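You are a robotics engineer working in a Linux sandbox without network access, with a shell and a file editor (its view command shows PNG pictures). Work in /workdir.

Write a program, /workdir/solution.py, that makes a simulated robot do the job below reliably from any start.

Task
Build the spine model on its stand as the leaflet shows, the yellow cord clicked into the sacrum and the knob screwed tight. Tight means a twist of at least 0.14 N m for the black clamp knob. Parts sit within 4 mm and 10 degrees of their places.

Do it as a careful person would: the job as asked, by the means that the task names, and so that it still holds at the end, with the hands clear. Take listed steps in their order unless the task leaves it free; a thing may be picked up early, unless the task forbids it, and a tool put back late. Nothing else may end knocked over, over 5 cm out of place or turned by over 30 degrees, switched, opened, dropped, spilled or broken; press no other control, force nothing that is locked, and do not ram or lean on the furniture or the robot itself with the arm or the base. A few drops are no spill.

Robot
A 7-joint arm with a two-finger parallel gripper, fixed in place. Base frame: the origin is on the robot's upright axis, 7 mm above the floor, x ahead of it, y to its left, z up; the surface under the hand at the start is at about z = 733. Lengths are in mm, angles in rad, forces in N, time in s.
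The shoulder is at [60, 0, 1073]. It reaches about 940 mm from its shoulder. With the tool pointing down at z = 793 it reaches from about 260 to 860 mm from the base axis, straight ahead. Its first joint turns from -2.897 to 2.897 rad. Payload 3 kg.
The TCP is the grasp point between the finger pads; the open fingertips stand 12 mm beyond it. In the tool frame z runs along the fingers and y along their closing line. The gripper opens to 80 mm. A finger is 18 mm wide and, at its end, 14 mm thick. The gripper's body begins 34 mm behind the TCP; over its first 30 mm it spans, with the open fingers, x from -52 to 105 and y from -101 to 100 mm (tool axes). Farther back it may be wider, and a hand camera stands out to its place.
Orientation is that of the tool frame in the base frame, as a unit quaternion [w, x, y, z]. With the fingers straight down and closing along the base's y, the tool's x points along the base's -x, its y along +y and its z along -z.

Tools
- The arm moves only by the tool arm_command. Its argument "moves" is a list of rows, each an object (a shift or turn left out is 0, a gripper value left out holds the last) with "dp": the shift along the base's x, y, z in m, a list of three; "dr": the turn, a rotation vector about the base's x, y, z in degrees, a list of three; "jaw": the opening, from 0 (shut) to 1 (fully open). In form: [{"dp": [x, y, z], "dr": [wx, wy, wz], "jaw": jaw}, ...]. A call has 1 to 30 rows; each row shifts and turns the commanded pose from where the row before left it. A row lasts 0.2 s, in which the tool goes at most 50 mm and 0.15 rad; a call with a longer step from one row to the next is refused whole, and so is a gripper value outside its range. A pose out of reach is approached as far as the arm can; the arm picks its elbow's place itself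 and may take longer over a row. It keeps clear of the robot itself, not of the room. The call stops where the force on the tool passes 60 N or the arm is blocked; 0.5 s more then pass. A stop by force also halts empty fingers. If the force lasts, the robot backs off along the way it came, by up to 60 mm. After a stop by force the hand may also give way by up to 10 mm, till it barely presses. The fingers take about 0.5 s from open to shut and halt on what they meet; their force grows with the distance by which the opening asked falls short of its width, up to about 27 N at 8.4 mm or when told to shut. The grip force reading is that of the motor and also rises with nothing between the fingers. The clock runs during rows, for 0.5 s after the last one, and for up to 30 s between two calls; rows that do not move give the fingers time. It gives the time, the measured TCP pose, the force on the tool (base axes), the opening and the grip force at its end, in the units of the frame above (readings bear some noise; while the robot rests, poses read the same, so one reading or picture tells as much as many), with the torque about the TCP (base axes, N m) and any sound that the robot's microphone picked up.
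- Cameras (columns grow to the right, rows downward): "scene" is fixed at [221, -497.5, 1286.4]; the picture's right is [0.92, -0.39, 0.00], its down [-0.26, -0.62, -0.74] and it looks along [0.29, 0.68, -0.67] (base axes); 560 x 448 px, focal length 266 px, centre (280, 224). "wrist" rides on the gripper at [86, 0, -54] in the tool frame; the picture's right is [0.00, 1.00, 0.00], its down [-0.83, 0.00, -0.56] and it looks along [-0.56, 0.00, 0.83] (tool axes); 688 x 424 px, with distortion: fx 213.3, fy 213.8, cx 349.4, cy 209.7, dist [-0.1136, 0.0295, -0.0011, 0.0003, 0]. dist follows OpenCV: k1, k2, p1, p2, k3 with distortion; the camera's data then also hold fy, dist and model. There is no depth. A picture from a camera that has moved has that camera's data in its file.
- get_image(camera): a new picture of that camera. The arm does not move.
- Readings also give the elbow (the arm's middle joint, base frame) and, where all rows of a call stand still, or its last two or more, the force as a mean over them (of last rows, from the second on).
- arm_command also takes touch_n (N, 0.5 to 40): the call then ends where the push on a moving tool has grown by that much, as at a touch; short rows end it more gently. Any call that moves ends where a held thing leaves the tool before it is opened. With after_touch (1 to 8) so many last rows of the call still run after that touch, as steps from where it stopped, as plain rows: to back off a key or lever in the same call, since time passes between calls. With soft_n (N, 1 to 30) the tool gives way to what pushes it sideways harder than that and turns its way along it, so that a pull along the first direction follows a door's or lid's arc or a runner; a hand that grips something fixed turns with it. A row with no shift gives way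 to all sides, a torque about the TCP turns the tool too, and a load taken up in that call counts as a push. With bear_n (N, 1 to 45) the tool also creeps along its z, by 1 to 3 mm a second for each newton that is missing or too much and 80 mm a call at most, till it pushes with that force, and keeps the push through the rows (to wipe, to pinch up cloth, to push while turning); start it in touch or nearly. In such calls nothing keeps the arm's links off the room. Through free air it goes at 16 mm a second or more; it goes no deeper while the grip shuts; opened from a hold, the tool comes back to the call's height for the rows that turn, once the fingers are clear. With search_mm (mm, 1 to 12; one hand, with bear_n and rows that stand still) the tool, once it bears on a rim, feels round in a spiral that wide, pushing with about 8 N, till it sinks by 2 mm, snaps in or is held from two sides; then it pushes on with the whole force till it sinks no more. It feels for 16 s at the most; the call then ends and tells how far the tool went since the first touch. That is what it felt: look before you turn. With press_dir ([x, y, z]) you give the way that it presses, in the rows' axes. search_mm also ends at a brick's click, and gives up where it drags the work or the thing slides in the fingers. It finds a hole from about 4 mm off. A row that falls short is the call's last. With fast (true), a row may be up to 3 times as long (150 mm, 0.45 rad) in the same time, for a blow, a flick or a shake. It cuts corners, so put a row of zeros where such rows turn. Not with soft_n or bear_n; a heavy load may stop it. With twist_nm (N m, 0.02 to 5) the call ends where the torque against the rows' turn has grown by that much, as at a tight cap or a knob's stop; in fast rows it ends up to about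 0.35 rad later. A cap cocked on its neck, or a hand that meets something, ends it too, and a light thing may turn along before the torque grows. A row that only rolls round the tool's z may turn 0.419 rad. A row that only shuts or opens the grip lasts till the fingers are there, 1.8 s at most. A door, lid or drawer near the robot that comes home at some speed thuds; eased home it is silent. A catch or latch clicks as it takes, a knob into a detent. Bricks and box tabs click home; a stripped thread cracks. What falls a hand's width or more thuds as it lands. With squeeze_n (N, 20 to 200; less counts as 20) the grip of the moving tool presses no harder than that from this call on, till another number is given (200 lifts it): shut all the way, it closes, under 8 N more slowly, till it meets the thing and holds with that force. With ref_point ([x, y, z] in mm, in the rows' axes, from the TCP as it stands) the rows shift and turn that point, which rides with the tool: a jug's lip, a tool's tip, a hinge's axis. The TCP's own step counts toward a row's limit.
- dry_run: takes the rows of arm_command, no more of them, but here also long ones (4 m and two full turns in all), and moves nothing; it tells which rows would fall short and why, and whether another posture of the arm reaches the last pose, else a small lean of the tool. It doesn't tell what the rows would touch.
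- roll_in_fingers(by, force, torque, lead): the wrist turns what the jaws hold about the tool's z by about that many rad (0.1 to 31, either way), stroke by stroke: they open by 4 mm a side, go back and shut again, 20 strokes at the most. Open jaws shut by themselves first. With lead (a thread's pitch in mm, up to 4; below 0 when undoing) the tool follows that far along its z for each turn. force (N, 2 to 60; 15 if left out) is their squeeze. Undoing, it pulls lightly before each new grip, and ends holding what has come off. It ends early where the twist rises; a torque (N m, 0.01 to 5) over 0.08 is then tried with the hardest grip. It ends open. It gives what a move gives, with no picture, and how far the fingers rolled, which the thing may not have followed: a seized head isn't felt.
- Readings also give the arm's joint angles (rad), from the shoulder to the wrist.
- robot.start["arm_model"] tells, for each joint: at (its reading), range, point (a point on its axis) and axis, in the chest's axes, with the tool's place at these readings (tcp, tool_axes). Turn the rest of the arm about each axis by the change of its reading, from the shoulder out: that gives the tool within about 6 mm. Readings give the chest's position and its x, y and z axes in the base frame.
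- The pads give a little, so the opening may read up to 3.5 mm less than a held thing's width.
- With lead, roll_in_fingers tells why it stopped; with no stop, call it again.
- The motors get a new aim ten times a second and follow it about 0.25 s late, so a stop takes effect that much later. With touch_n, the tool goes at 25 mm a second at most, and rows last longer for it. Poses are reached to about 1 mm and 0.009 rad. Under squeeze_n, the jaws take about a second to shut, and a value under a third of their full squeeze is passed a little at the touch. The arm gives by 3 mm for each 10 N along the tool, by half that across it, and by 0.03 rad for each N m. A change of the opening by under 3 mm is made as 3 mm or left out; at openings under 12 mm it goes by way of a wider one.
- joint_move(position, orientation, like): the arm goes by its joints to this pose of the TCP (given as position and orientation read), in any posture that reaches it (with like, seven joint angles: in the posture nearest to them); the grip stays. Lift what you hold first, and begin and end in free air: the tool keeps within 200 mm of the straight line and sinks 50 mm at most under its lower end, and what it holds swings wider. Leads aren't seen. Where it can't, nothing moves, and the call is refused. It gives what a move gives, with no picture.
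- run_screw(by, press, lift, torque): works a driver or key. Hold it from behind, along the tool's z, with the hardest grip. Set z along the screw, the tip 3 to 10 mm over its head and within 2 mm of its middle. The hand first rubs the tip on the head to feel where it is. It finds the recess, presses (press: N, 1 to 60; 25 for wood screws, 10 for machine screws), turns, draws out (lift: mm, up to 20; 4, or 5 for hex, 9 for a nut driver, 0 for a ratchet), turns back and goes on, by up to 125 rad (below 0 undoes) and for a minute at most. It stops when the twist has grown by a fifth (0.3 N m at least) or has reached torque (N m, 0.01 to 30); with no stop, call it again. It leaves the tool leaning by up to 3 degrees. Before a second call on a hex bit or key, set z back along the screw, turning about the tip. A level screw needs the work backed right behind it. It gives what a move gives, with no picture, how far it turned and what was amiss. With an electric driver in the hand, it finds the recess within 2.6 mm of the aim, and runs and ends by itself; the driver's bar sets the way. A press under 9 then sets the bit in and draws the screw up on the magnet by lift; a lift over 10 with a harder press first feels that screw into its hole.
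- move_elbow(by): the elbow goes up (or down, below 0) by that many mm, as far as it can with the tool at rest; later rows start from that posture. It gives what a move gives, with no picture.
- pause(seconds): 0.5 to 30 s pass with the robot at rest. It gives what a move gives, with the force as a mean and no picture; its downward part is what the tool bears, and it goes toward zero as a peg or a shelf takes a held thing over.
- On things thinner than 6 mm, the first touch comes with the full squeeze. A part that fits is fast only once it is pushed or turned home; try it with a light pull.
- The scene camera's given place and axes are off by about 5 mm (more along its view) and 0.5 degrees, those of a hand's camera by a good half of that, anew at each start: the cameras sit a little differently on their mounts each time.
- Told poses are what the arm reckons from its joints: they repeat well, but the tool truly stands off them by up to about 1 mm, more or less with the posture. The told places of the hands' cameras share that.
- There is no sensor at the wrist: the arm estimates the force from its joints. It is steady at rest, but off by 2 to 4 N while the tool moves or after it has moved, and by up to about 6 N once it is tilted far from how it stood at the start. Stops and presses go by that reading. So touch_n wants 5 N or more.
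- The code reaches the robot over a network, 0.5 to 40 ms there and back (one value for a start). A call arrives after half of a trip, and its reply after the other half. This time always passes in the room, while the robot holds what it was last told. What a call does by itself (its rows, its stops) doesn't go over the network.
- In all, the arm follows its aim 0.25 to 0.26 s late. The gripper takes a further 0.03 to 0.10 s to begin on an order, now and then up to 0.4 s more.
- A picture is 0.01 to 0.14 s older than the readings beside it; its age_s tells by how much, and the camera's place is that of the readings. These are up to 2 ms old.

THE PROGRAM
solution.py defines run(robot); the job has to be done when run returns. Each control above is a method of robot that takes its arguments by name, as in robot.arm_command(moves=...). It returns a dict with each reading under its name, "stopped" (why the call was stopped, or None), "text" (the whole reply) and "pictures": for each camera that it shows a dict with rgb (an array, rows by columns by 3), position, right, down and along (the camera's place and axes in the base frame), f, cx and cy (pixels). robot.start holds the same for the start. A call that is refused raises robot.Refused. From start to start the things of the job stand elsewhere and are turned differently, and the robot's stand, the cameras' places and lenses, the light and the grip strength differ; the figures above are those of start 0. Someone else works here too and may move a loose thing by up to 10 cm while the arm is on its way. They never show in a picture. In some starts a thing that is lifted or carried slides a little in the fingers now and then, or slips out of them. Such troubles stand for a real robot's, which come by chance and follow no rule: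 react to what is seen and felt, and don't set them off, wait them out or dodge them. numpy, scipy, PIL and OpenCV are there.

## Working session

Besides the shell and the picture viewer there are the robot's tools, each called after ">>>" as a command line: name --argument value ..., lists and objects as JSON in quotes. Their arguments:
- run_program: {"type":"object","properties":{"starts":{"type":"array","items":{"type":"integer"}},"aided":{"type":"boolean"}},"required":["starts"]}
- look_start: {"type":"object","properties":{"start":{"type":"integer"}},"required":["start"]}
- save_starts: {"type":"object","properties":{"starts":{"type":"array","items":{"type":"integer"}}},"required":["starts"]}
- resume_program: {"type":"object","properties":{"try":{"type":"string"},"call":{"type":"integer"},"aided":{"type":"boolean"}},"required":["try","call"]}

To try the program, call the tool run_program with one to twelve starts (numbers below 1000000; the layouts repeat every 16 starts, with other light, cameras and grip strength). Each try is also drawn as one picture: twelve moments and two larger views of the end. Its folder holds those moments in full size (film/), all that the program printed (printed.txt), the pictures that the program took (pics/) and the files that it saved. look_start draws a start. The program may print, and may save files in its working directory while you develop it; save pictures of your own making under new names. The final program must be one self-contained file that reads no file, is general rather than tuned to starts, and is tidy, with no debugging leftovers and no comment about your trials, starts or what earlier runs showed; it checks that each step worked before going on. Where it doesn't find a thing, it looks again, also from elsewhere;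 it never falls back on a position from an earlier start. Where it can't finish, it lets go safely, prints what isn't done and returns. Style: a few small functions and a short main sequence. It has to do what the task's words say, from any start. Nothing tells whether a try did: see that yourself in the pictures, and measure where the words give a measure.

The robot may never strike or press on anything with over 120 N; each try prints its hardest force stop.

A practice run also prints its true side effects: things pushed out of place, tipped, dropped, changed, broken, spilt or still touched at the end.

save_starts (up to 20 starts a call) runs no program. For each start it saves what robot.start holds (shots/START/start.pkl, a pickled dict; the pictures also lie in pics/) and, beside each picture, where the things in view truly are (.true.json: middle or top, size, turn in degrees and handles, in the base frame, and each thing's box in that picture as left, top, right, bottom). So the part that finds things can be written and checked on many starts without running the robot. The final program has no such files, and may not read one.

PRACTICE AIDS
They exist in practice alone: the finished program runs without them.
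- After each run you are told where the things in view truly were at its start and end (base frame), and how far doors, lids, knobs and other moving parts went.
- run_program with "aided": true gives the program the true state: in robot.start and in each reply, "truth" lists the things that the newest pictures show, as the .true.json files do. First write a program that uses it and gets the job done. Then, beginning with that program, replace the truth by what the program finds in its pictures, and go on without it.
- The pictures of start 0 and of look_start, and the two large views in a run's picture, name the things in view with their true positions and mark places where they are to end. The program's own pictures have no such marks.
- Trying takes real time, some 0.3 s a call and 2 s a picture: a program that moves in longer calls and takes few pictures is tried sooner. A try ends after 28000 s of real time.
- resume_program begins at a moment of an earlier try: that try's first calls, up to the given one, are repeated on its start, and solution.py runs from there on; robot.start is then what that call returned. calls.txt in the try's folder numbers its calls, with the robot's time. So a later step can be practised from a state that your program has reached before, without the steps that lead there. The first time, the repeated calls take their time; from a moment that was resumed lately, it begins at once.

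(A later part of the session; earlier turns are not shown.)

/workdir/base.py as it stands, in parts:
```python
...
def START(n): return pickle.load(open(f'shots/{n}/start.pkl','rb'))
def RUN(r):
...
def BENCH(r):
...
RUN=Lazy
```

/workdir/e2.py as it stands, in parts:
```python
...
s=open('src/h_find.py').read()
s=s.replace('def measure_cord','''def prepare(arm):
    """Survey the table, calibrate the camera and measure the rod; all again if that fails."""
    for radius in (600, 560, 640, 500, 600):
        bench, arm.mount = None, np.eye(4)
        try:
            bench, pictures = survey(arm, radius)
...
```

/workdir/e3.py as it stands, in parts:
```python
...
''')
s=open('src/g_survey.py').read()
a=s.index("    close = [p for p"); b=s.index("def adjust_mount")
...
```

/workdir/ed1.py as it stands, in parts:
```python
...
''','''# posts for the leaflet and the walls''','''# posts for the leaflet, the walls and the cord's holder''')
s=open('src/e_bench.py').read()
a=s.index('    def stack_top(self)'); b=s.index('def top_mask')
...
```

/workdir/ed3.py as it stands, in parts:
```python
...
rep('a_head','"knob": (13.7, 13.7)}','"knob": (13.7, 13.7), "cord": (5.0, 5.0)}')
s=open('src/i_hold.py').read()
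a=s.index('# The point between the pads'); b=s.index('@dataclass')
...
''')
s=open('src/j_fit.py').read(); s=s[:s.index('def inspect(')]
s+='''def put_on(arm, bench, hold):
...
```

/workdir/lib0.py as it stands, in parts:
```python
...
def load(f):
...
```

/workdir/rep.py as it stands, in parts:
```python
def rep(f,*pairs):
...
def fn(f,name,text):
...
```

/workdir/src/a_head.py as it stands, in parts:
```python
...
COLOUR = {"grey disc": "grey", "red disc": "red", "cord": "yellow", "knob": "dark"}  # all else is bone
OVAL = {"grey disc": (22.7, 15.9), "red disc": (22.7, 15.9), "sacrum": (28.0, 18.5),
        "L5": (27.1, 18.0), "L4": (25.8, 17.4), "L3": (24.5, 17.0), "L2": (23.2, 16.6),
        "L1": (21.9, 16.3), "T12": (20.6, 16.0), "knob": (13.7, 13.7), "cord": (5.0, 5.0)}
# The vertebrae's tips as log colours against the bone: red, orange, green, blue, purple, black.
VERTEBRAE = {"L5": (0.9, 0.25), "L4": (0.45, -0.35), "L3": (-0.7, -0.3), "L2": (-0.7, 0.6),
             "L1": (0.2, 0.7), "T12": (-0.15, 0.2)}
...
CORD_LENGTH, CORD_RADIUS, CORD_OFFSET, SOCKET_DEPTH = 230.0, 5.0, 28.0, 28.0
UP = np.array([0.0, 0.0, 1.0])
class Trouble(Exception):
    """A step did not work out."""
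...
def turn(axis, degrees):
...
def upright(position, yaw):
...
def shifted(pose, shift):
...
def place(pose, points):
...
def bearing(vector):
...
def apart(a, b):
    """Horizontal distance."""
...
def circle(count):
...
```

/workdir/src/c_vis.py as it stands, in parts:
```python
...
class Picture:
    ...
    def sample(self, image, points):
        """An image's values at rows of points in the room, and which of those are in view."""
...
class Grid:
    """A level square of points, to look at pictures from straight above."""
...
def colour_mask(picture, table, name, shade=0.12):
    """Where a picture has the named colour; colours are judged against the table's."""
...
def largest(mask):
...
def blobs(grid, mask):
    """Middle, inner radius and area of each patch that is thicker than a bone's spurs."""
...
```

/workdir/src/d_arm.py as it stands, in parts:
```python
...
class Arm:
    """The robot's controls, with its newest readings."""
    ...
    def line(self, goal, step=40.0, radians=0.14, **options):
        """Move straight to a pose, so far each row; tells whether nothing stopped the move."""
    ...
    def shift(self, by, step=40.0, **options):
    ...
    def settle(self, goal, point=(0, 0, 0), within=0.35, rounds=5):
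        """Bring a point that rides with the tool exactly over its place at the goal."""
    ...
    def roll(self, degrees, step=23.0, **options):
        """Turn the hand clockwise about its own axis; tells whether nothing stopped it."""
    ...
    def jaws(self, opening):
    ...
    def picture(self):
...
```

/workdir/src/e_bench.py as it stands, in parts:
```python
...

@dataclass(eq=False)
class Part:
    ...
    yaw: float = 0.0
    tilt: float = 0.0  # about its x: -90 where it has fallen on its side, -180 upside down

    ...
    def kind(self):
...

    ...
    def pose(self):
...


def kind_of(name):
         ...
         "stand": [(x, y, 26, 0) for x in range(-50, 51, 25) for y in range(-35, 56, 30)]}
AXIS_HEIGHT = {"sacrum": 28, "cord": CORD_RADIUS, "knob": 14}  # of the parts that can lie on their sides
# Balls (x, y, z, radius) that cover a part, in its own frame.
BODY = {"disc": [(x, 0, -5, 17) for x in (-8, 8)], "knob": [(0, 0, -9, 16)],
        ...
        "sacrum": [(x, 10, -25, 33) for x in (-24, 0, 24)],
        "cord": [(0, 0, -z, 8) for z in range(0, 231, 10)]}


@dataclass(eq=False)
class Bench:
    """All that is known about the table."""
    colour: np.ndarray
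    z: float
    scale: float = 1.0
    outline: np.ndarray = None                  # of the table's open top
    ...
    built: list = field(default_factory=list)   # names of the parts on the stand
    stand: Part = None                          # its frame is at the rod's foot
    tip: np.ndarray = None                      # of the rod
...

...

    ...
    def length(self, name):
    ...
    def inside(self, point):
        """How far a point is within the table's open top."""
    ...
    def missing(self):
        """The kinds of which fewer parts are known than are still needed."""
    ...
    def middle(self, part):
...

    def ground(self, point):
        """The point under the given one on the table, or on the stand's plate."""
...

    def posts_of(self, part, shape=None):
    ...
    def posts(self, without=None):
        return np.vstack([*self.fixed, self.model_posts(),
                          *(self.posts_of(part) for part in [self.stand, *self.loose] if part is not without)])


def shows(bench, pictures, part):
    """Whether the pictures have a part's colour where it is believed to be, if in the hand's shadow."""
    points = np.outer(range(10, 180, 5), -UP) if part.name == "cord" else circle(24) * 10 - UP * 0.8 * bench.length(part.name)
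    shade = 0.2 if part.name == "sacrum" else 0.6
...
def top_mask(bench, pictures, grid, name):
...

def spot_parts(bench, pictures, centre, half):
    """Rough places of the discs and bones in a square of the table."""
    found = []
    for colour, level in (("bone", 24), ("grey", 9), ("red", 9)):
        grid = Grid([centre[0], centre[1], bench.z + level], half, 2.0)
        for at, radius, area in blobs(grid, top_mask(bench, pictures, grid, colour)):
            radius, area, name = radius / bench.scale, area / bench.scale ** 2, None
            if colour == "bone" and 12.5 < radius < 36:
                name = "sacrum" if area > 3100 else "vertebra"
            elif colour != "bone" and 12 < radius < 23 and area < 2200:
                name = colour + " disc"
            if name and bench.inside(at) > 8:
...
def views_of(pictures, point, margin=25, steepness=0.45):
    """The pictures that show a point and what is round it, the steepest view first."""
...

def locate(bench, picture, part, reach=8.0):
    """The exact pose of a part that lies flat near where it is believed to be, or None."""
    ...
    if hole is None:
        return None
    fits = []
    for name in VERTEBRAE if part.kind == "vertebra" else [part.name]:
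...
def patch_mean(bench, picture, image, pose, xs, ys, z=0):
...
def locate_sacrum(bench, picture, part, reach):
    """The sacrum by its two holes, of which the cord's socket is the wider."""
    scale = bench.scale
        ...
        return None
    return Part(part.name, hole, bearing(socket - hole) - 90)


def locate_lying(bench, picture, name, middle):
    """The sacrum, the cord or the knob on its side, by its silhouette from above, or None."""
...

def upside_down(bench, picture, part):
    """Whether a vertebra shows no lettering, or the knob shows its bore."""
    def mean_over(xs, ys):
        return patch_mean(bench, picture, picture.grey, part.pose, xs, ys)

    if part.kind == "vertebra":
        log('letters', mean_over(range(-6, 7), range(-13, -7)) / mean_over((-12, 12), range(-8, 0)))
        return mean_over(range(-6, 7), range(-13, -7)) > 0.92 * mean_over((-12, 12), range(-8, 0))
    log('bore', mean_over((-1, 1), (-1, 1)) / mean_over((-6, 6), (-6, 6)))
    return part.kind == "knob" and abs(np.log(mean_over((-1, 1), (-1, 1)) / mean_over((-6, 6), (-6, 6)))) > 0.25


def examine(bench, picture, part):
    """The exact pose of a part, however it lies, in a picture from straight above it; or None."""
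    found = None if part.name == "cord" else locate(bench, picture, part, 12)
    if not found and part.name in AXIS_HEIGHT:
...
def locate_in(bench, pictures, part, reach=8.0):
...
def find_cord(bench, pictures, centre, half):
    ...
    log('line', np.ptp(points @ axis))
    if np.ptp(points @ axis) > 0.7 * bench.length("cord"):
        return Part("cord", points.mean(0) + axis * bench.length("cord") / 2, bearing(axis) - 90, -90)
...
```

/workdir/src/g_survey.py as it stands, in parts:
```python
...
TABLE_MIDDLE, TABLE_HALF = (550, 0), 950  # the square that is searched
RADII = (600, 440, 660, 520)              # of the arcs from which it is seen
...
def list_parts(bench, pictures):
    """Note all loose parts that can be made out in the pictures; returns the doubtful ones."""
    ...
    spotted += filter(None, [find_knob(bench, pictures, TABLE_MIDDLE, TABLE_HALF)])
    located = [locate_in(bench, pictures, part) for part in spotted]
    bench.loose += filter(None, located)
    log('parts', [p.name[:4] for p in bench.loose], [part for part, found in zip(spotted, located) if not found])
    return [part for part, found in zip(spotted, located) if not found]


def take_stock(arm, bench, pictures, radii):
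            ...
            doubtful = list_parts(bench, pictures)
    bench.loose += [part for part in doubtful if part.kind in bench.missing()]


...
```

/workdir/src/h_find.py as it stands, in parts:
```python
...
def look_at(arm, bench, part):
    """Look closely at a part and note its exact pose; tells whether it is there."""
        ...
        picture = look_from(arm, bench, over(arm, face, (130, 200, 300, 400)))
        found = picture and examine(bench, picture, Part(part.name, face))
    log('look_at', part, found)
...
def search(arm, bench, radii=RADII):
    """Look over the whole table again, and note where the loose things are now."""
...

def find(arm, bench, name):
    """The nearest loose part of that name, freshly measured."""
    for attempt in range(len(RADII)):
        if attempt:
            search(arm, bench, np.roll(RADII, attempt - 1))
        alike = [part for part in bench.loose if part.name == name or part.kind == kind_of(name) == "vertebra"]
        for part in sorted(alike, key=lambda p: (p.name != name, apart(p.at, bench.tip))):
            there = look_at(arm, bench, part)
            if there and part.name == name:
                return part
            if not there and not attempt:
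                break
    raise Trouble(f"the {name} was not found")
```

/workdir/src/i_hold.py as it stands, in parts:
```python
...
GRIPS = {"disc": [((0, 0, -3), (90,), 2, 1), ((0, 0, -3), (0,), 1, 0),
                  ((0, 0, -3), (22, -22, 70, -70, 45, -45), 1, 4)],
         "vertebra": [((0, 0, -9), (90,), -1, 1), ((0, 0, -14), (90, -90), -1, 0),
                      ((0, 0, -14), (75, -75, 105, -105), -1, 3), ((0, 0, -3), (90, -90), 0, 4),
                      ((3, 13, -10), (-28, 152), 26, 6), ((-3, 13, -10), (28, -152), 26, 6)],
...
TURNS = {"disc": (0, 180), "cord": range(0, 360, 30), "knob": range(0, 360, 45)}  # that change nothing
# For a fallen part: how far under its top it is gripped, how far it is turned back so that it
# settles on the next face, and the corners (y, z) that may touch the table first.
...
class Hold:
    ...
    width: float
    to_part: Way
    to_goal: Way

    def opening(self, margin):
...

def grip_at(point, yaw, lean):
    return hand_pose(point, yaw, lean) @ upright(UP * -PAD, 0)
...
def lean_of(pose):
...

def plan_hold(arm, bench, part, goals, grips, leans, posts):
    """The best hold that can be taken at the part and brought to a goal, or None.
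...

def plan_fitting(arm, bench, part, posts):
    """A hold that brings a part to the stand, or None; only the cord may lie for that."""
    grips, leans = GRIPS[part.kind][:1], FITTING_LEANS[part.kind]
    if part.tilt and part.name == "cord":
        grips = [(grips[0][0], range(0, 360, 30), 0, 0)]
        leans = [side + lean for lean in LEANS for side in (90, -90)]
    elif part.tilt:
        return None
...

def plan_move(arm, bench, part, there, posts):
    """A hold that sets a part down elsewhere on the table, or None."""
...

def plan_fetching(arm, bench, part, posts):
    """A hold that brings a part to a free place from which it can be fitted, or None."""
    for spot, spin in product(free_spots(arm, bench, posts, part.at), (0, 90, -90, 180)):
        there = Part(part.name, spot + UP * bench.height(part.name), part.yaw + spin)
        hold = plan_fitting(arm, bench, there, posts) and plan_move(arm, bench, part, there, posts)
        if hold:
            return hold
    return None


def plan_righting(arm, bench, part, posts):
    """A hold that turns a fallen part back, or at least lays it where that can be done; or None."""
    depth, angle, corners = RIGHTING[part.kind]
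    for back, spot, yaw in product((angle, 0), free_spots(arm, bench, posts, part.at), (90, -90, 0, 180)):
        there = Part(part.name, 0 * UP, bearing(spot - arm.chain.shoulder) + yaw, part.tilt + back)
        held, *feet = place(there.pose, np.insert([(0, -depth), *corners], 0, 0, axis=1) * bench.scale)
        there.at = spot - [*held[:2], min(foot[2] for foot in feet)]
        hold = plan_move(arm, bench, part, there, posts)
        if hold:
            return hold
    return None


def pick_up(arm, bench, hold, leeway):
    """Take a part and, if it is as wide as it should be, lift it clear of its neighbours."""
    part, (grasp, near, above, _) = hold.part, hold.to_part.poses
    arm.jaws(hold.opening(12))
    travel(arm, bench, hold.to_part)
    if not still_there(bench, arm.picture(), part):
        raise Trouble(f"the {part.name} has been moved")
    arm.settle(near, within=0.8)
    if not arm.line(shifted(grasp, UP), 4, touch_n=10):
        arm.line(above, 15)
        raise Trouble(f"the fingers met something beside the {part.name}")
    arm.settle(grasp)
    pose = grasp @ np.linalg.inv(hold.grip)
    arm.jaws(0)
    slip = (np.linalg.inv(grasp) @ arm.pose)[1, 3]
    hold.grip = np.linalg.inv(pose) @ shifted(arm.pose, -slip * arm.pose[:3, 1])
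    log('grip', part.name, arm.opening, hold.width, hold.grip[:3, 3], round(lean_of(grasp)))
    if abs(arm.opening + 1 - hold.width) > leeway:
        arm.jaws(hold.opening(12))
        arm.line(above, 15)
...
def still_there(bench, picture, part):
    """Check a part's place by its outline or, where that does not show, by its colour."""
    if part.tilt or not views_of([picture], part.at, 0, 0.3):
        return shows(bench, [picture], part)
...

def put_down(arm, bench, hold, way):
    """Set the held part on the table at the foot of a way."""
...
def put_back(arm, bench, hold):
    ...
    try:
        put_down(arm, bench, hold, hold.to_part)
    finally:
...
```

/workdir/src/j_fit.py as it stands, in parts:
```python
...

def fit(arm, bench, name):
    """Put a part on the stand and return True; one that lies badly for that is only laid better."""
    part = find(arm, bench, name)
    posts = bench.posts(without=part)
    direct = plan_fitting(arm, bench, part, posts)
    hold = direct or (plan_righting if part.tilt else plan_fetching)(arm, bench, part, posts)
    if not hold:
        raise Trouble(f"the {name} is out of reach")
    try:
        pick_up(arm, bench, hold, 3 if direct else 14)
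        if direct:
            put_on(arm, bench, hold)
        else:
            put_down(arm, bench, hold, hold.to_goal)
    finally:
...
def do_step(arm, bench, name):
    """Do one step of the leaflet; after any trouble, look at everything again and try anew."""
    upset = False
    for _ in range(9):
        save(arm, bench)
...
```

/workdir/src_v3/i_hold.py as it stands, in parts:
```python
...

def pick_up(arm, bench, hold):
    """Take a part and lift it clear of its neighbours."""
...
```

```bash
cd /workdir && cat >> tq.py <<'E'
class FakeRobot:
    def __init__(s,n): s.start=START(n%16)
def ARM(n): return Arm(FakeRobot(n))
def short(p): return (p.name,[int(v) for v in p.at],round(float(p.yaw)),round(float(p.tilt)))
E
cat > tr2.py <<'E'
from tq import *
b=STATE('026_start10',1718); arm=ARM(10); print([short(p) for p in b.loose], short(b.stand))
part=[p for p in b.loose if p.name=='L5'][0]; posts=b.posts(without=part)
for yaw in (90,-90):
  for lean in (180,160,-160,145,-145,130,-130):
    g=part.pose@grip_at(UP*-15*b.scale,yaw,lean); low=too_low_by(b,g); g=shifted(g,UP*low)
    q=arm.chain.postures(g,(0,0.35,-0.35,0.8,-0.8))
    w=way_to(arm.chain,b,[shifted(g,UP*u) for u in (0,30,60)],posts,74,load_of(b,part,np.linalg.inv(part.pose)@g))
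    print(yaw,lean,round(lean_of(g)),round(low,1),arm.chain.clearance(q,posts,finger_balls(74)) if len(q) else None,w and w.cost)
print(free_spots(arm,b,posts,part.at))
E
python3 tr2.py
```

```text
[('cord', [503, 228, 747], 37, -90), ('L2', [614, -83, 766], 194, 0), ('L3', [646, 152, 766], 131, 0), ('L5', [472, 263, 742], 298, -180), ('L4', [313, 329, 766], 87, 0), ('T12', [429, 455, 766], 268, 0), ('L1', [561, 638, 766], 10, 0), ('grey disc', [491, -229, 751], 84, 0), ('grey disc', [794, -39, 751], 106, 0), ('grey disc', [794, 324, 751], 19, 0), ('grey disc', [555, 364, 751], 161, 0), ('red disc', [667, 17, 751], 8, 0), ('knob', [808, -102, 759], 0, 0)] ('stand', [483, 122, 757], 123, 0)
90 180 0 0 [ -2.08  -2.08  -2.08 -10.9   -2.08] None
90 160 -20 0 [ -1.44 -28.19  -1.44 -27.11  -1.44] None
90 -160 20 0 [-2.93 -2.93 -2.93 -2.89 -2.86] None
90 145 -35 0 None None
90 -145 35 0 [-3.7 -3.7 -3.7 -3.7 -3.7] None
90 130 -50 25.1 None None
90 -130 50 0 [-4.55 -4.55 -4.55 -4.53 -4.53] None
-90 180 0 0 [ -2.08  -2.08  -2.08 -10.9 ] None
-90 160 -20 0 [-2.93 -2.93 -2.93 -2.89 -2.86] None
-90 -160 20 0 [ -1.44 -28.18  -1.44 -27.11] None
-90 145 -35 0 [-3.7 -3.7 -3.7 -3.7 -3.7] None
-90 -145 35 0 [-9.03] None
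-90 130 -50 25.1 [2.84 2.84 2.84 2.84 2.85] 2.465145535110123
-90 -130 50 0 None None
[array([423.77, 305.4 , 742.3 ]), array([649.  , 274.78, 742.3 ]), array([314.43, 459.25, 742.3 ])]
```

```bash
cd /workdir && ls runs/024_start2/state*; grep -E "STEP|TROUBLE|^socket" runs/024_start2/log.txt | head -6 | cut -c1-300; python3 -c "
import pickle,glob
f=sorted(glob.glob('runs/024_start2/state*'),key=lambda f:int(f.split('state')[1][:-4]))[2]; d,m=pickle.load(open(f,'rb')); print(f,d.keys(),[p['name'] for p in d['loose']],d.get('socket'),d['stand'],d['scale'])"
```

```text
runs/024_start2/state115.pkl
runs/024_start2/state243.pkl
runs/024_start2/state395.pkl
runs/024_start2/state46.pkl
runs/024_start2/state549.pkl
runs/024_start2/state709.pkl
runs/024_start2/state90.pkl
STEP 0 call 46
socket [631.43 269.97 811.82] [array([630.34, 269.82, 811.82]), array([630.39, 270.39, 811.82]), array([630.28, 269.93, 811.82]), array([631.  , 270.38, 811.82])]
STEP 1 call 90
TROUBLE the cord slipped out of the fingers
STEP 1 call 115
TROUBLE the cord was not found
runs/024_start2/state115.pkl dict_keys(['colour', 'z', 'scale', 'outline', 'fixed', 'loose', 'built', 'stand', 'tip', 'rod_offset', 'socket']) ['L2', 'L4', 'L3', 'L1', 'T12', 'L4', 'grey disc', 'grey disc', 'grey disc', 'grey disc', 'grey disc', 'red disc', 'knob', 'holder'] [630.50329545 270.12903627 811.8196144 ] [{'name': 'stand', 'at': array([617.28156511, 294.7141023 , 760.92478082]), 'yaw': np.float64(209.75172914827021)}] 1.0178964718778967
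```

```bash
cd /workdir && cp -r src src_v4 && cat rep.py && cat > e1.py <<'E'
from rep import *
f='src/a_head.py'
rep(f,'''"L1": (21.9, 16.3), "T12": (20.6, 16.0), "knob": (13.7, 13.7), "cord": (5.0, 5.0)}''',
'''"L1": (21.9, 16.3), "T12": (20.6, 16.0), "vertebra": (25.0, 17.0), "knob": (13.7, 13.7),
        "cord": (5.0, 5.0)}''')
f='src/e_bench.py'
rep(f,'''# about its x: -90 where it has fallen on its side, -180 upside down''','''# about its x: -90 or 90 where it has fallen on its side, -180 upside down''',
'''AXIS_HEIGHT = {"sacrum": 28, "cord": CORD_RADIUS, "knob": 14}  # of the parts that can lie on their sides
''','',
'''        "cord": [(0, 0, -z, 8) for z in range(0, 231, 10)]}
''','''        "cord": [(0, 0, -z, 8) for z in range(0, 231, 10)]}
# The point by which a fallen part is held; and, for a part on its side, its tilt and that point's height.
PIVOT = {"vertebra": (0, 0, -13), "sacrum": (0, 10, -40), "cord": (0, 0, -120), "knob": (0, 0, -9)}
LYING = {"vertebra": (90, 18), "sacrum": (-90, 26), "cord": (-90, CORD_RADIUS), "knob": (-90, 14)}


def gap_between(posts, others):
    return (np.linalg.norm(posts[:, None, :2] - others[:, :2], axis=-1) - posts[:, 2:3] - others[:, 2]).min()
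''',
'''    def ground(self, point):''','''    def fallen(self, name, pivot, yaw, tilt):
        """A part that is not upright, with its pivot at that point."""
        part = Part(name, pivot, yaw, tilt)
        return replace(part, at=place(part.pose, np.multiply(PIVOT[part.kind], -self.scale)))

    def ground(self, point):''',
'''    stand: Part = None    ''','''    tried: list = field(default_factory=list)   # the tool's poses where it has gone for a part
    stand: Part = None    ''',
'''[self.stand, *self.loose] if part is not without)])
''','''[self.stand, *self.loose] if part is not without)])

    def propped(self, part):
        """Whether a part is so close to something else that it may lean on it."""
        return gap_between(self.posts_of(part), self.posts(without=part)) < 0
''')
fn(f,'spot_parts','''def spot_parts(bench, pictures, centre, half):
    """Rough places of the discs and bones in a square of the table; the sacrum is the largest bone."""
    found = []
    for colour, level, widest in (("bone", 24, 36), ("grey", 9, 23), ("red", 9, 23)):
        grid = Grid([centre[0], centre[1], bench.z + level], half, 2.0)
        for at, radius, _ in sorted(blobs(grid, top_mask(bench, pictures, grid, colour)), key=lambda blob: -blob[2]):
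            name = colour + " disc" if colour != "bone" else "vertebra" if found or bench.built else "sacrum"
            if 12 < radius / bench.scale < widest and bench.inside(at) > 8 and apart(at, bench.tip) > 30:
                found.append(Part(name, bench.ground(at) + UP * bench.height(name)))
    return found
''')
rep(f,'def locate(bench, picture, part, reach=8.0):','def locate(bench, picture, part, reach=8.0, strict=True):',
'''        return None
    found = Part(name, (values[:3] + hole) / 2, values[3])''','''        if strict:
            return None
        values = start
    found = Part(name, (values[:3] + hole) / 2, values[3])''')
fn(f,'locate_lying','''def locate_lying(bench, picture, part):
    """A part on its side, by its silhouette from above, or None.

    At its top the sacrum is wider, the knob is ribbed, and the cord and a vertebra are narrower."""
    length, (tilt, height) = bench.length(part.name), LYING[part.kind]
    grid = Grid(bench.ground(part.at) + UP * height * bench.scale, length + 40, 0.7)
    mask = top_mask(bench, [picture], grid, COLOUR.get(part.name, "bone")) & ~top_mask(bench, [picture], grid, "table")
    if not mask[5:-5, 5:-5].any():
        return None
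    points = grid.points[largest(ndimage.binary_closing(mask, iterations=4))]
    yaw = np.argmin(np.ptp(points @ circle(720).T, axis=0)) / 2 + (0 if part.name == "cord" else 90)
    x, y, _ = (points @ turn("z", yaw)).T
    weights = np.full(len(x), 1 if part.name == "sacrum" else -1)
    if part.name == "knob":
        left, right = picture.sample(picture.grey, [points + turn("z", yaw)[:, 0] * side for side in (-1, 1)])[0]
        weights = np.abs(left - right) * (np.abs(x - x.mean()) < 9) * (np.abs(y - y.mean()) < length / 2 - 1.5)
    end = 20 if part.name == "sacrum" else 7
    log('lying', part.name, np.ptp(y) - length, np.ptp(x), weights[y < y.min() + end].sum(), weights[y > y.max() - end].sum())
    if weights[y < y.min() + end].sum() > weights[y > y.max() - end].sum():
        x, y, yaw = -x, -y, yaw + 180
    if not -8 < np.ptp(y) - length < 18 + length / 20:
        return None
    along = (y.min() + y.max() + length) / 2 + PIVOT[part.kind][2] * bench.scale
    pivot = turn("z", yaw) @ [x[np.abs(y - along) < length / 4].mean(), along, points[0, 2]]
    return bench.fallen(part.name, pivot, yaw + 90 + tilt, tilt)
''')
fn(f,'upside_down','''def upside_down(bench, picture, part):
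    """Whether a vertebra shows no lettering, the sacrum no notches by its socket, or the knob its bore."""
    def mean_over(xs, ys, image=picture.grey):
        return patch_mean(bench, picture, image, part.pose, xs, ys)

    if part.kind == "vertebra":
        log('letters', mean_over(range(-6, 7), range(-13, -7)) / mean_over((-12, 12), range(-8, 0)))
        return mean_over(range(-6, 7), range(-13, -7)) > 0.92 * mean_over((-12, 12), range(-8, 0))
    if part.kind == "sacrum":
        unlike_face = np.linalg.norm(picture.colour - mean_over((-12, 12), (0, 8), picture.colour), axis=-1)
        log('notch', mean_over((-16, -14, 14, 16), (19, 20, 21), unlike_face))
        return mean_over((-16, -14, 14, 16), (19, 20, 21), unlike_face) < 0.2
    log('bore', mean_over((-1, 1), (-1, 1)) / mean_over((-6, 6), (-6, 6)))
    return part.kind == "knob" and abs(np.log(mean_over((-1, 1), (-1, 1)) / mean_over((-6, 6), (-6, 6)))) > 0.25
''')
fn(f,'examine','''def examine(bench, picture, part, propped):
    """The pose of a part, however it lies, in a picture from straight above it; or None."""
    if part.name == "cord":
        return locate_lying(bench, picture, part)
    found = locate(bench, picture, part, 12)
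    if found and upside_down(bench, picture, found):
        return Part(found.name, found.at - UP * bench.height(found.name), found.yaw + 180, -180)
    if not found and part.kind in LYING:
        found = locate_lying(bench, picture, part)
    return found or locate(bench, picture, part, 12, strict=not propped)
''')
rep(f,'''> 0.7 * bench.length("cord")''','''> 0.35 * bench.length("cord")''')
f='src/g_survey.py'
rep(f,'examine(bench, picture, Part(part.name, face))','examine(bench, picture, Part(part.name, face), bench.propped(part))')
fn(f,'find','''def find(arm, bench, name):
    """The nearest loose part of that name, or a fallen one that may be it, freshly measured."""
    for attempt in range(len(RADII)):
        if attempt:
            search(arm, bench, np.roll(RADII, attempt - 1))
        alike = [part for part in bench.loose if part.name == name or part.kind == kind_of(name) == "vertebra"]
        for part in sorted(alike, key=lambda p: (p.name != name, p.name in VERTEBRAE, apart(p.at, bench.tip))):
            there = look_at(arm, bench, part)
            if there and (part.name == name or part.tilt):
                return part
            if not there and not attempt:
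                break
    raise Trouble(f"the {name} was not found")
''')
f='src/i_hold.py'
s=open(f).read(); a=s.index('# For a fallen part: how far'); b=s.index('@dataclass')
s=s[:a]+'''FALLEN_GRIPS = {"vertebra": [(PIVOT["vertebra"], (90, -90), -1, 0), ((0, 0, -23), (90, -90), 0, 4)],
                "sacrum": [(PIVOT["sacrum"], (90, -90), 8, 0)], "knob": [(PIVOT["knob"], (90, -90), 0.6, 0)],
                "cord": [((0, 0, z - 120), (90, -90), 0, abs(z) / 20) for z in (0, 45, -45, 90, -90)]}
# By a fallen part's kind and tilt: the tilts and pivot heights from which it settles on the next face.
RIGHTING = {("vertebra", -180): [(-60, 55), (-68, 60)], ("vertebra", 90): [(8, 16)],
            ("sacrum", -180): [(-90, 26), (-270, 26)], ("sacrum", -90): [(-8, 14)],
            ("knob", -180): [(-95, 15)], ("knob", -90): [(-10, 12)]}


'''+s[b:]
open(f,'w').write(s)
rep(f,'''    to_part: Way
    to_goal: Way
''','''    margin: float       # on either side of it, as the fingers come down
    to_part: Way
    to_goal: Way
    goal: Part = None   # the part as it is to lie, unless it goes on the stand
''')
fn(f,'plan_hold','''def plan_hold(arm, bench, part, goals, grips, leans, spins, posts):
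    """The best hold that can be taken at the part and brought to a goal, or None.

    goals gives, for a grip, the tool's paths down to the goal in order of preference."""
    best, least, scale, ways = None, np.inf, bench.scale, {}

    def way(poses, opening, load):
        key = (np.round(poses[0], 2) + 0.0).tobytes(), round(lean_of(poses[-1])), round(opening)
        if key not in ways:
            ways[key] = way_to(arm.chain, bench, poses, posts, min(opening, 80), load)
        return ways[key]

    for margin, lean, (point, yaws, extra, base) in product((12, 4), leans, grips):
        base += min(abs(lean - leans[0]) / 6, leans.index(lean) * 1.5)
        for yaw, spin in product(yaws, spins if margin == 12 or not best or best.margin < 12 else ()):
            frame = part.pose @ upright(0 * UP, spin)
            closing = (part.pose if part.tilt else frame)[:3, :3] @ turn("z", yaw)[:, 1]
            grasp = grip_at(place(frame, np.multiply(point, scale)), bearing(closing) - 90, lean)
            if too_low_by(bench, grasp) > 6 or best and base + best.to_goal.cost > least - 0.3:
                continue
            grasp = shifted(grasp, UP * too_low_by(bench, grasp))
            grip = np.linalg.inv(frame) @ grasp
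            width = (2 * np.hypot(*grip[:2, 1] * OVAL[part.name]) + extra) * scale
            load, paths = load_of(bench, part, grip), goals(grip)
            to_part = paths and way([shifted(grasp, UP * up) for up in (0, 30, 60)], width + 2 * margin, load)
            for rank, path in enumerate(paths if to_part else []):
                cost = base + to_part.cost + 2 * rank + 6 * times_tried(bench, grasp)
                to_goal = cost < least and way(path, width + 12, load)
                if to_goal and cost + to_goal.cost < least:
                    best, least = Hold(part, grip, width, margin, to_part, to_goal), cost + to_goal.cost
    return best
''')
rep(f,'''def plan_hold(''','''def times_tried(bench, grasp):
    return sum(apart(grasp[:3, 3], old[:3, 3]) < 10 and abs(grasp[:3, 1] @ old[:3, 1]) > 0.98 for old in bench.tried)


def plan_hold(''')
fn(f,'plan_fitting','''def plan_fitting(arm, bench, part, posts):
    """A hold that brings a part to the stand, or None; only the cord may lie for that."""
    if part.tilt and part.name != "cord":
        return None
    return plan_hold(arm, bench, part, lambda grip: paths_to_seat(bench, part.name, grip), grips_of(part)[:1],
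                     FITTING_LEANS[part.kind], TURNS.get(part.kind, (0,)), posts)
''')
rep(f,'''def grip_at(''','''def grips_of(part):
    return (FALLEN_GRIPS if part.tilt else GRIPS)[part.kind]


def grip_at(''')
fn(f,'plan_move','''def plan_move(arm, bench, part, goal, grips, leans, posts):
    """A hold that sets a part down elsewhere on the table, or None."""
    def paths(grip):
        short = too_low_by(bench, goal.pose @ grip)
        return [] if short > 8 else [[shifted(goal.pose @ grip, UP * (short + up)) for up in (0, 30, 60)]]

    if gap_between(bench.posts_of(goal), posts) < 10:
        return None
    hold = plan_hold(arm, bench, part, paths, grips, leans, (0,) if part.tilt else TURNS.get(part.kind, (0,)), posts)
    return hold and replace(hold, goal=goal)
''')
fn(f,'plan_fetching','''def plan_fetching(arm, bench, part, posts):
    """A hold that brings a part, as it lies, to a free place where it can be dealt with; or None."""
    if part.name == "cord" and not part.tilt:
        return None
    under = bench.ground(bench.middle(part))
    for spot, spin in product(free_spots(arm, bench, posts, part.at), (0, 90, -90, 180)):
        goal = Part(part.name, place(upright(spot, spin), part.at - under), part.yaw + spin, part.tilt)
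        if plan_fitting(arm, bench, goal, posts) or plan_righting(arm, bench, goal, posts):
            hold = plan_move(arm, bench, part, goal, grips_of(part), LEANS, posts)
            if hold:
                return hold
    return None
''')
fn(f,'plan_righting','''def plan_righting(arm, bench, part, posts):
    """A hold that turns a fallen part onto its next face, the hand leaning one way and then the other."""
    for tilt, height in RIGHTING.get((part.kind, part.tilt), []):
        leans = sorted(range(-75, 76, 5), key=lambda lean: abs(2 * abs(lean) - abs(tilt - part.tilt)))[:20]
        for spot, yaw in product(free_spots(arm, bench, posts, part.at), (90, -90, 0, 180)):
            goal = bench.fallen(part.name, spot + UP * height * bench.scale,
                                bearing(spot - arm.chain.shoulder) + yaw, tilt)
            hold = plan_move(arm, bench, part, goal, grips_of(part)[:1], leans, posts)
            if hold:
                return hold
    return None


def plan_next(arm, bench, part):
    """What to do with a part: fit it, right it, fetch it, or at least clear a neighbour away."""
    plans = [plan_fitting, plan_righting, plan_fetching]
    if bench.propped(part) or sum(apart(old[:3, 3], bench.middle(part)) < 25 for old in bench.tried) % 3 == 2:
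        plans.reverse()
    for plan in plans:
        hold = plan(arm, bench, part, bench.posts(without=part))
        if hold:
            return hold
    for other in bench.loose:
        if other is not part and gap_between(bench.posts_of(other), bench.posts_of(part)) < 40:
            hold = look_at(arm, bench, other) and plan_fetching(arm, bench, other, bench.posts(without=other))
            if hold:
                return hold
    raise Trouble(f"the {part.name} is out of reach")
''')
rep(f,'''def pick_up(arm, bench, hold, leeway):''','''def pick_up(arm, bench, hold):''',
'''    arm.jaws(hold.opening(12))
    travel(''','''    arm.jaws(hold.opening(hold.margin))
    travel(''',
'''    arm.settle(near, within=0.8)
''','''    bench.tried.append(grasp)
    arm.settle(near, within=0.8)
''',
'''> leeway:
        arm.jaws(hold.opening(12))''','''> (14 if hold.goal else 3) or arm.opening < 3:
        arm.jaws(hold.opening(hold.margin))''',
'''    if part.tilt or not views_of(''','''    if part.tilt or bench.propped(part) or not views_of(''')
fn(f,'put_down','''def put_down(arm, bench, hold, way, goal):
    """Set the held part on the table at the foot of a way."""
    check_grip(arm, hold)
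    travel(arm, bench, way)
    arm.settle(way.poses[-2], within=0.8)
    arm.line(shifted(way.poses[0], UP * -2), 2.5, touch_n=8)
    check_grip(arm, hold)
    log('down', goal); arm.picture()
    let_go(arm, hold)
    arm.shift(UP * 60, 15)
    bench.loose.append(goal)
''')
rep(f,'put_down(arm, bench, hold, hold.to_part)','put_down(arm, bench, hold, hold.to_part, hold.part)')
f='src/j_fit.py'
fn(f,'fit','''def fit(arm, bench, name):
    """Put a part on the stand and return True; one that lies badly for that is only laid better."""
    hold = plan_next(arm, bench, find(arm, bench, name))
    try:
        pick_up(arm, bench, hold)
        if hold.goal:
            put_down(arm, bench, hold, hold.to_goal, hold.goal)
        else:
            put_on(arm, bench, hold)
    finally:
        if arm.load:
            put_back(arm, bench, hold)
    return not hold.goal
''')
rep(f,'''    upset = False
    for _ in range(9):''','''    upset, bench.tried = False, []
    for _ in range(12):''')
E
python3 e1.py; cat tp.py
```

```text
def rep(f,*pairs):
    f='src/'+f+'.py'; s=open(f).read()
    for a,b in zip(pairs[::2],pairs[1::2]):
        assert s.count(a)==1,(f,s.count(a),a[:60]); s=s.replace(a,b)
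    open(f,'w').write(s)
def fn(f,name,text):
    "replace a top-level def/class"
    import re
    f='src/'+f+'.py'; s=open(f).read()
    m=re.search(r'^(def|class) '+name+r'\b.*?(?=^\S|\Z)',s,re.S|re.M); assert m,name
    s=s[:m.start()]+(text.strip('\n')+'\n\n\n' if text.strip() else '')+s[m.end():]; open(f,'w').write(s)
# offline planner check from the truth
from base import *
log=lambda *a:None
NAMES={'red tipped':'L5','orange tipped':'L4','green tipped':'L3','blue tipped':'L2','purple tipped':'L1','black tipped':'T12','grey spinal':'grey disc','red spinal':'red disc','model sacrum':'sacrum','yellow spinal':'cord','black clamp':'knob','model stand':'stand'}
def short(n): return NAMES.get(' '.join(n.split()[:2]))
def things(L):
    out=[]
    for f in glob.glob('shots/*/pics/*.true.json'):
        if int(f.split('/')[1])%16!=L: continue
        d=json.load(open(f)); d=d if isinstance(d,list) else d['things']
        for t in d:
            if short(t['name']) and all(apart(t['centre'],o['centre'])>20 for o in out): out.append(t)
    return out
def truth_bench(L,pull=0):
    T=things(L); st=[t for t in T if t['name']=='model stand'][0]; s=st['size'][2]/294; z=st['foot_top_z'][0]
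    b=Bench(None,z,s,outline=np.array([[250,-700],[1100,-700],[1100,900],[250,900]],np.float32))
    for t in T:
        n=short(t['name']); k=kind_of(n); off={'stand':-10,'sacrum':-11.3,'vertebra':-22}.get(k,0)*s
        p=Part(n,place(upright([*t['centre'][:2],z+b.height(n)],t['yaw']),[0,off,0]),t['yaw'])
        if n=='stand': b.stand=p; p.at+=p.pose[:3,1]*pull; b.tip=np.append(p.at[:2],z+294*s)
        else: b.loose.append(p)
    b.socket_offset=np.array([0,28,50])*s
    return b
class A: pass
if __name__=='__main__':
  for L in map(int,sys.argv[1:]):
    b=truth_bench(L%100,L//100); L%=100; arm=A(); arm.chain=Chain(START(L)); out=[]; t0=time.time()
    for n in ORDER:
        ps=[p for p in b.loose if p.name==n]
        if not ps: out.append(n+':?'); b.built.append(n); continue
        p=min(ps,key=lambda p:apart(p.at,b.stand.at)); posts=b.posts(p); h=plan_fitting(arm,b,p,posts); tag=''
        if not h:
            f=plan_fetching(arm,b,p,posts); tag='F' if f else 'NOFETCH'
            if f:
                tag+='%dw%d'%(round(lean_of(f.grip)),f.width/b.scale); q=f.to_goal.poses[0]@np.linalg.inv(f.grip); p.at,p.yaw=q[:3,3],bearing(q[:3,0]); h=plan_fitting(arm,b,p,posts)
        if h:
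            gap=place(h.to_goal.poses[0],UP*PAD)[2]-place(h.grip,UP*PAD)[2]-b.height(n)-b.stack_top()
            tag+='%s%s(%.0f,%.0f)'%('l%d'%round(lean_of(h.grip)) if abs(h.grip[2,0])>.01 else '','g%d'%gap if gap>7 and n!='cord' else '',h.to_part.cost,h.to_goal.cost)
        out.append(n[:2]+':'+tag)
        if not h: break
        b.loose.remove(p); b.built.append(n)
        if n=='cord': b.fixed.extend(b.posts_of(p)[1:])
    print(L,'%ds'%(time.time()-t0),' '.join(out),flush=True)Traceback (most recent call last):
  File "/workdir/e1.py", line 3, in <module>
    rep(f,'''"L1": (21.9, 16.3), "T12": (20.6, 16.0), "knob": (13.7, 13.7), "cord": (5.0, 5.0)}''',
    ~~~^^^^^^^^^^^^^^^^^^^^^^^^^^^^^^^^^^^^^^^^^^^^^^^^^^^^^^^^^^^^^^^^^^^^^^^^^^^^^^^^^^^^^^^^^^^^
    '''"L1": (21.9, 16.3), "T12": (20.6, 16.0), "vertebra": (25.0, 17.0), "knob": (13.7, 13.7),
    ^^^^^^^^^^^^^^^^^^^^^^^^^^^^^^^^^^^^^^^^^^^^^^^^^^^^^^^^^^^^^^^^^^^^^^^^^^^^^^^^^^^^^^^^^^^
            "cord": (5.0, 5.0)}''')
            ^^^^^^^^^^^^^^^^^^^^^^^
  File "/workdir/rep.py", line 2, in rep
    f='src/'+f+'.py'; s=open(f).read()
                        ~~~~^^^
FileNotFoundError: [Errno 2] No such file or directory: 'src/src/a_head.py.py'
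```

```bash
cd /workdir && sed -i "s#^f='src/\(.*\).py'#f='\1'#; s#open(f)#open('src/'+f+'.py')#; s#open(f,'w')#open('src/'+f+'.py','w')#; s# % 3 == 2:# % 2:#" e1.py && python3 e1.py && cat > tr3.py <<'E'
# sacrum: notch statistics, false positives on vertebrae
from tq import *
import base
out=[]
base.log=lambda *a: out.append(a)
res=[]
for r in sorted(glob.glob('runs/016_*')+glob.glob('runs/024_*')+glob.glob('runs/026_*')):
    r=r[5:]
    try: P=RUN(r); b=BENCH(r)
    except Exception as e: continue
    for x in lines(r,"^look_at Part.name='sacrum.*Part")[:2]:
        at=np.array(eval(re.findall(r'array\((\[.*?\])',x[1])[0])); out.clear()
        f=examine(b,P[x[0][0]],Part('sacrum',at),False); res.append((r[1:3]+r[9:],round(float(out[0][1]),2)))
print(res)
fp=n=0
for r in sorted(glob.glob('runs/024_*')):
    r=r[5:]; P=RUN(r); b=BENCH(r); b.built=[]; ps=P[:6]
    sp=spot_parts(b,ps,TABLE_MIDDLE,TABLE_HALF)
    print(r,bool(locate_in(b,ps,sp[0])),[int(bool(locate_in(b,ps,Part('sacrum',p.at+UP*24)))) for p in sp if p.name=='vertebra'])
E
python3 tr3.py
```

```text
Traceback (most recent call last):
  File "/workdir/e1.py", line 106, in <module>
    rep(f,'examine(bench, picture, Part(part.name, face))','examine(bench, picture, Part(part.name, face), bench.propped(part))')
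    ~~~^^^^^^^^^^^^^^^^^^^^^^^^^^^^^^^^^^^^^^^^^^^^^^^^^^^^^^^^^^^^^^^^^^^^^^^^^^^^^^^^^^^^^^^^^^^^^^^^^^^^^^^^^^^^^^^^^^^^^^^^^^
  File "/workdir/rep.py", line 4, in rep
    assert s.count(a)==1,(f,s.count(a),a[:60]); s=s.replace(a,b)
           ^^^^^^^^^^^^^
AssertionError: ('src/g_survey.py', 0, 'examine(bench, picture, Part(part.name, face))')
python3.13: can't open file '/workdir/tr3.py': [Errno 2] No such file or directory
```

```bash
cd /workdir && cp src_v4/* src/ && sed -i "s#^f='g_survey'#f='h_find'#" e1.py && python3 e1.py; cat > tr3.py <<'E'
# sacrum: notch statistics, false positives on vertebrae
from tq import *
import base
out=[]
base.log=lambda *a: out.append(a)
res=[]
for r in sorted(glob.glob('runs/016_*')+glob.glob('runs/024_*')+glob.glob('runs/026_*')):
    r=r[5:]
    try: P=RUN(r); b=BENCH(r)
    except Exception as e: continue
    for x in lines(r,"^look_at Part.name='sacrum.*Part")[:2]:
        at=np.array(eval(re.findall(r'array\((\[.*?\])',x[1])[0])); out.clear()
        f=examine(b,P[x[0][0]],Part('sacrum',at),False); res.append((r[1:3]+'.'+r[9:],round(float(out[0][1]),2)))
print(res)
fp=n=0
for r in sorted(glob.glob('runs/024_*')):
    r=r[5:]; P=RUN(r); b=BENCH(r); b.built=[]; ps=P[:6]
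    sp=spot_parts(b,ps,TABLE_MIDDLE,TABLE_HALF)
    print(r,bool(locate_in(b,ps,sp[0])),[int(bool(locate_in(b,ps,Part('sacrum',p.at+UP*24)))) for p in sp if p.name=='vertebra'])
E
python3 tr3.py
```

```text
[('24.1', 0.83), ('24.10', 0.61), ('24.12', 0.92), ('24.13', 0.7), ('24.15', 0.77), ('24.2', 0.57), ('24.3', 0.62), ('24.4', 0.67), ('24.6', 0.92), ('24.7', 0.91), ('24.8', 0.79), ('24.9', 1.2), ('26.0', 1.03), ('26.0', 0.02), ('26.10', 0.76), ('26.10', 0.02), ('26.13', 0.68), ('26.5', 0.84), ('26.5', 0.05)]
024_start1 True [1, 1, 0, 0, 0, 0]
024_start10 True [0, 1, 1, 1, 1, 0]
024_start12 True [1, 1, 1, 0, 1, 0]
024_start13 True [1, 1, 1, 1, 0, 1]
024_start15 True [1, 1, 1, 0, 1, 1, 0]
024_start2 True [1, 1, 1, 1, 1, 1]
024_start3 True [0, 1, 1, 1, 1, 0]
024_start4 True [1, 1, 0, 1, 1, 1]
024_start6 True [0, 0, 1, 1, 0, 0]
024_start7 True [0, 1, 1, 0, 0, 1]
024_start8 True [0, 1, 0, 1, 1, 1]
024_start9 True [1, 1, 1, 1, 1, 0]
```

```bash
cd /workdir && python3 - <<'E'
from rep import *
rep('e_bench','''    return Part(part.name, hole, bearing(socket - hole) - 90)
''','''    found, bare = Part(part.name, hole, bearing(socket - hole) - 90), colour_mask(picture, bench.colour, "table") * 1.0
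    wings = [patch_mean(bench, picture, bare, found.pose, (33 * side, 37 * side), (8, 11, 14), -15) for side in (-1, 1)]
    return found if max(wings) < 0.4 else None
''','''"""The sacrum by its two holes, of which the cord's socket is the wider."""''','''"""The sacrum by its wings and its two holes, of which the cord's socket is the wider."""''','unlike_face) < 0.2','unlike_face) < 0.25')
E
python3 tr3.py
```

```text
[('24.1', 0.83), ('24.10', 0.61), ('24.12', 0.92), ('24.13', 0.7), ('24.15', 0.77), ('24.2', 0.57), ('24.3', 0.62), ('24.4', 0.67), ('24.6', 0.92), ('24.7', 0.91), ('24.8', 0.79), ('24.9', 1.2), ('26.0', 1.03), ('26.0', 0.02), ('26.10', 0.76), ('26.10', 0.02), ('26.13', 0.68), ('26.5', 0.84), ('26.5', 0.05)]
024_start1 True [0, 0, 0, 0, 0, 0]
024_start10 True [0, 0, 0, 0, 0, 0]
024_start12 True [0, 1, 0, 0, 0, 0]
024_start13 True [0, 0, 0, 0, 0, 0]
024_start15 False [1, 0, 0, 0, 0, 0, 0]
024_start2 True [0, 0, 0, 0, 0, 0]
024_start3 True [0, 0, 0, 0, 0, 0]
024_start4 True [0, 0, 0, 0, 0, 0]
024_start6 True [0, 0, 0, 0, 0, 0]
024_start7 True [0, 0, 0, 0, 0, 0]
024_start8 True [0, 0, 0, 0, 0, 0]
024_start9 True [0, 0, 0, 0, 0, 0]
```

```bash
cd /workdir && python3 - <<'E'
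from rep import *
fn('e_bench','spot_parts','''def spot_parts(bench, pictures, centre, half):
    """Rough places of the discs and bones in a square of the table; a large bone may be of either kind."""
    found = []
    for name, level, areas in (("sacrum", 24, (2400, 7000)), ("vertebra", 24, (700, 4500)),
                               ("grey disc", 9, (500, 2600)), ("red disc", 9, (500, 2600))):
        grid = Grid([centre[0], centre[1], bench.z + level], half, 2.0)
        for at, radius, area in () if name in bench.built[:1] else blobs(
                grid, top_mask(bench, pictures, grid, COLOUR.get(name, "bone"))):
            if 12 < radius / bench.scale < 36 and areas[0] < area / bench.scale ** 2 < areas[1]:
                found.append(Part(name, bench.ground(at) + UP * bench.height(name)))
    return [part for part in found if bench.inside(part.at) > 8 and apart(part.at, bench.tip) > 30]
''')
rep('g_survey','''    located = [locate_in(bench, pictures, part) for part in spotted]
    bench.loose += filter(None, located)
    log('parts', [p.name[:4] for p in bench.loose], [part for part, found in zip(spotted, located) if not found])
    return [part for part, found in zip(spotted, located) if not found]
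''','''    doubtful = []
    for part in spotted:
        if all(apart(part.at, other.at) > 22 or other.name == "cord" for other in bench.loose):
            found = locate_in(bench, pictures, part)
            (bench.loose if found else doubtful).append(found or part)
    log('parts', [p.name[:4] for p in bench.loose], doubtful)
    return doubtful
''','''    bench.loose += [part for part in doubtful if part.kind in bench.missing()]
''','''    needed = [part for part in doubtful if part.kind in bench.missing()]
    bench.loose = needed + [part for part in bench.loose
                            if part.name == "cord" or all(apart(part.at, other.at) > 22 for other in needed)]
''')
E
cat > tr4.py <<'E'
from tq import *
import base
base.log=lambda *a: None
def go(r,ks,built):
    P=RUN(r); b=BENCH(r); b.built=built; b.loose=[]; ps=[P[k] for k in ks]; t0=time.time()
    d=list_parts(b,ps); print(r,ks[0],dict(b.missing()),len(b.loose),[short(p) for p in d],[short(p) for p in b.loose if b.propped(p) and p.name!='cord'],'%.1fs'%(time.time()-t0))
for r in sorted(glob.glob('runs/024_*')): go(r[5:],range(6),[])
for r,sel in (('026_start10',(0,1,4,5,6)),('026_start0',(0,1)),('026_start5',(0,1)),('026_start13',(0,1))):
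    L=lines(r,'^parts',7)
    for i in sel: go(r,L[i][0],[])
go('020_start5',range(6),[])
E
python3 tr4.py
```

```text
024_start1 0 {} 15 [] [] 4.9s
024_start10 0 {} 15 [] [] 4.7s
024_start12 0 {} 15 [] [('L2', [797, -250, 764], 92, 0), ('grey disc', [660, -272, 748], 165, 0)] 4.8s
024_start13 0 {} 15 [] [] 4.8s
024_start15 0 {'sacrum': 1} 14 [('vertebra', [307, 158, 764], 0, 0), ('vertebra', [298, 193, 764], 0, 0)] [('grey disc', [835, -224, 748], 112, 0)] 4.7s
024_start2 0 {} 15 [] [('L2', [801, 146, 771], 65, 0)] 4.7s
024_start3 0 {} 15 [] [('L2', [676, 80, 765], 205, 0)] 5.0s
024_start4 0 {} 15 [] [] 4.7s
024_start6 0 {} 15 [('sacrum', [763, 302, 791], 0, 0)] [('grey disc', [703, -156, 751], 128, 0)] 4.6s
024_start7 0 {} 15 [] [('grey disc', [780, -329, 759], 167, 0)] 4.6s
024_start8 0 {} 15 [('sacrum', [601, 489, 791], 0, 0)] [] 4.7s
024_start9 0 {} 15 [] [('L2', [779, 330, 760], 194, 0)] 5.1s
026_start10 0 {} 15 [] [] 5.2s
026_start10 24 {} 15 [] [] 5.4s
026_start10 45 {'sacrum': 1} 14 [('vertebra', [285, 255, 766], 0, 0)] [] 5.4s
026_start10 52 {} 15 [('vertebra', [771, 455, 766], 0, 0)] [] 5.6s
026_start10 59 {} 15 [] [] 5.2s
026_start0 0 {} 15 [] [] 5.0s
026_start0 24 {} 15 [] [] 5.2s
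026_start5 0 {} 15 [('sacrum', [721, 439, 794], 0, 0)] [] 5.4s
026_start5 24 {'vertebra': 1} 14 [('sacrum', [721, 438, 794], 0, 0)] [] 5.2s
026_start13 0 {} 15 [] [] 5.1s
026_start13 24 {'sacrum': 1, 'vertebra': 1} 13 [('vertebra', [312, 221, 765], 0, 0)] [] 5.1sTraceback (most recent call last):
  File "/workdir/tr4.py", line 11, in <module>
    go('020_start5',range(6),[])
    ~~^^^^^^^^^^^^^^^^^^^^^^^^^^
  File "/workdir/tr4.py", line 5, in go
    P=RUN(r); b=BENCH(r); b.built=built; b.loose=[]; ps=[P[k] for k in ks]; t0=time.time()
                ~~~~~^^^
  File "/workdir/base.py", line 14, in BENCH
    d=pickle.load(open(f'runs/{r}/bench.pkl','rb')); d['loose']=[Part(**p) for p in d['loose']]; d['stand']=Part(**d['stand'][0]); d['loose']=[p for p in d['loose'] if p.name!='holder']; d.pop('socket',0); d['socket_offset']=np.array([0,28,50])*d['scale']; return Bench(**d)
                  ~~~~^^^^^^^^^^^^^^^^^^^^^^^^^^^^
FileNotFoundError: [Errno 2] No such file or directory: 'runs/020_start5/bench.pkl'
```

```bash
cd /workdir && cat > tr5.py <<'E'
from tq import *
for r in sorted(glob.glob('runs/024_*')+glob.glob('runs/026_*')):
    c=min(int(f.split('state')[1][:-4]) for f in glob.glob(r+'/state*'))
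    d,m=pickle.load(open(f'{r}/state{c}.pkl','rb')); d.pop('socket',0); d['loose']=[Part(**p) for p in d['loose']]; d['stand']=Part(**d['stand'][0]); b=Bench(**d)
    o=[]
    for p in b.loose:
        g=[(round(gap_between(b.posts_of(p),b.posts_of(q)),1),q.name) for q in b.loose+[b.stand] if q is not p]+[(round(gap_between(b.posts_of(p),np.array(b.fixed)),1),'fixed')]
        if min(g)[0]<6: o.append((p.name,float(min(g)[0]),min(g)[1]))
    print(r,o)
E
python3 tr5.py
```

```text
runs/024_start1 []
runs/024_start10 [('cord', 5.3, 'grey disc'), ('grey disc', 5.3, 'cord')]
runs/024_start12 [('cord', -7.4, 'L2'), ('L2', -7.4, 'cord'), ('grey disc', -6.9, 'cord')]
runs/024_start13 []
runs/024_start15 [('cord', -5.7, 'grey disc'), ('grey disc', -5.7, 'cord')]
runs/024_start2 [('cord', -9.0, 'L2'), ('L2', -9.0, 'cord')]
runs/024_start3 [('L2', -13.0, 'stand')]
runs/024_start4 []
runs/024_start6 [('cord', -9.4, 'grey disc'), ('grey disc', -9.4, 'cord')]
runs/024_start7 [('cord', -7.1, 'grey disc'), ('grey disc', -7.1, 'cord')]
runs/024_start8 []
runs/024_start9 [('cord', -3.2, 'L2'), ('L2', -3.2, 'cord')]
runs/026_start0 [('cord', 4.1, 'knob'), ('L2', 5.6, 'cord'), ('knob', 4.1, 'cord')]
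runs/026_start10 [('cord', 5.8, 'grey disc'), ('grey disc', 5.8, 'cord')]
runs/026_start13 []
runs/026_start5 []
```

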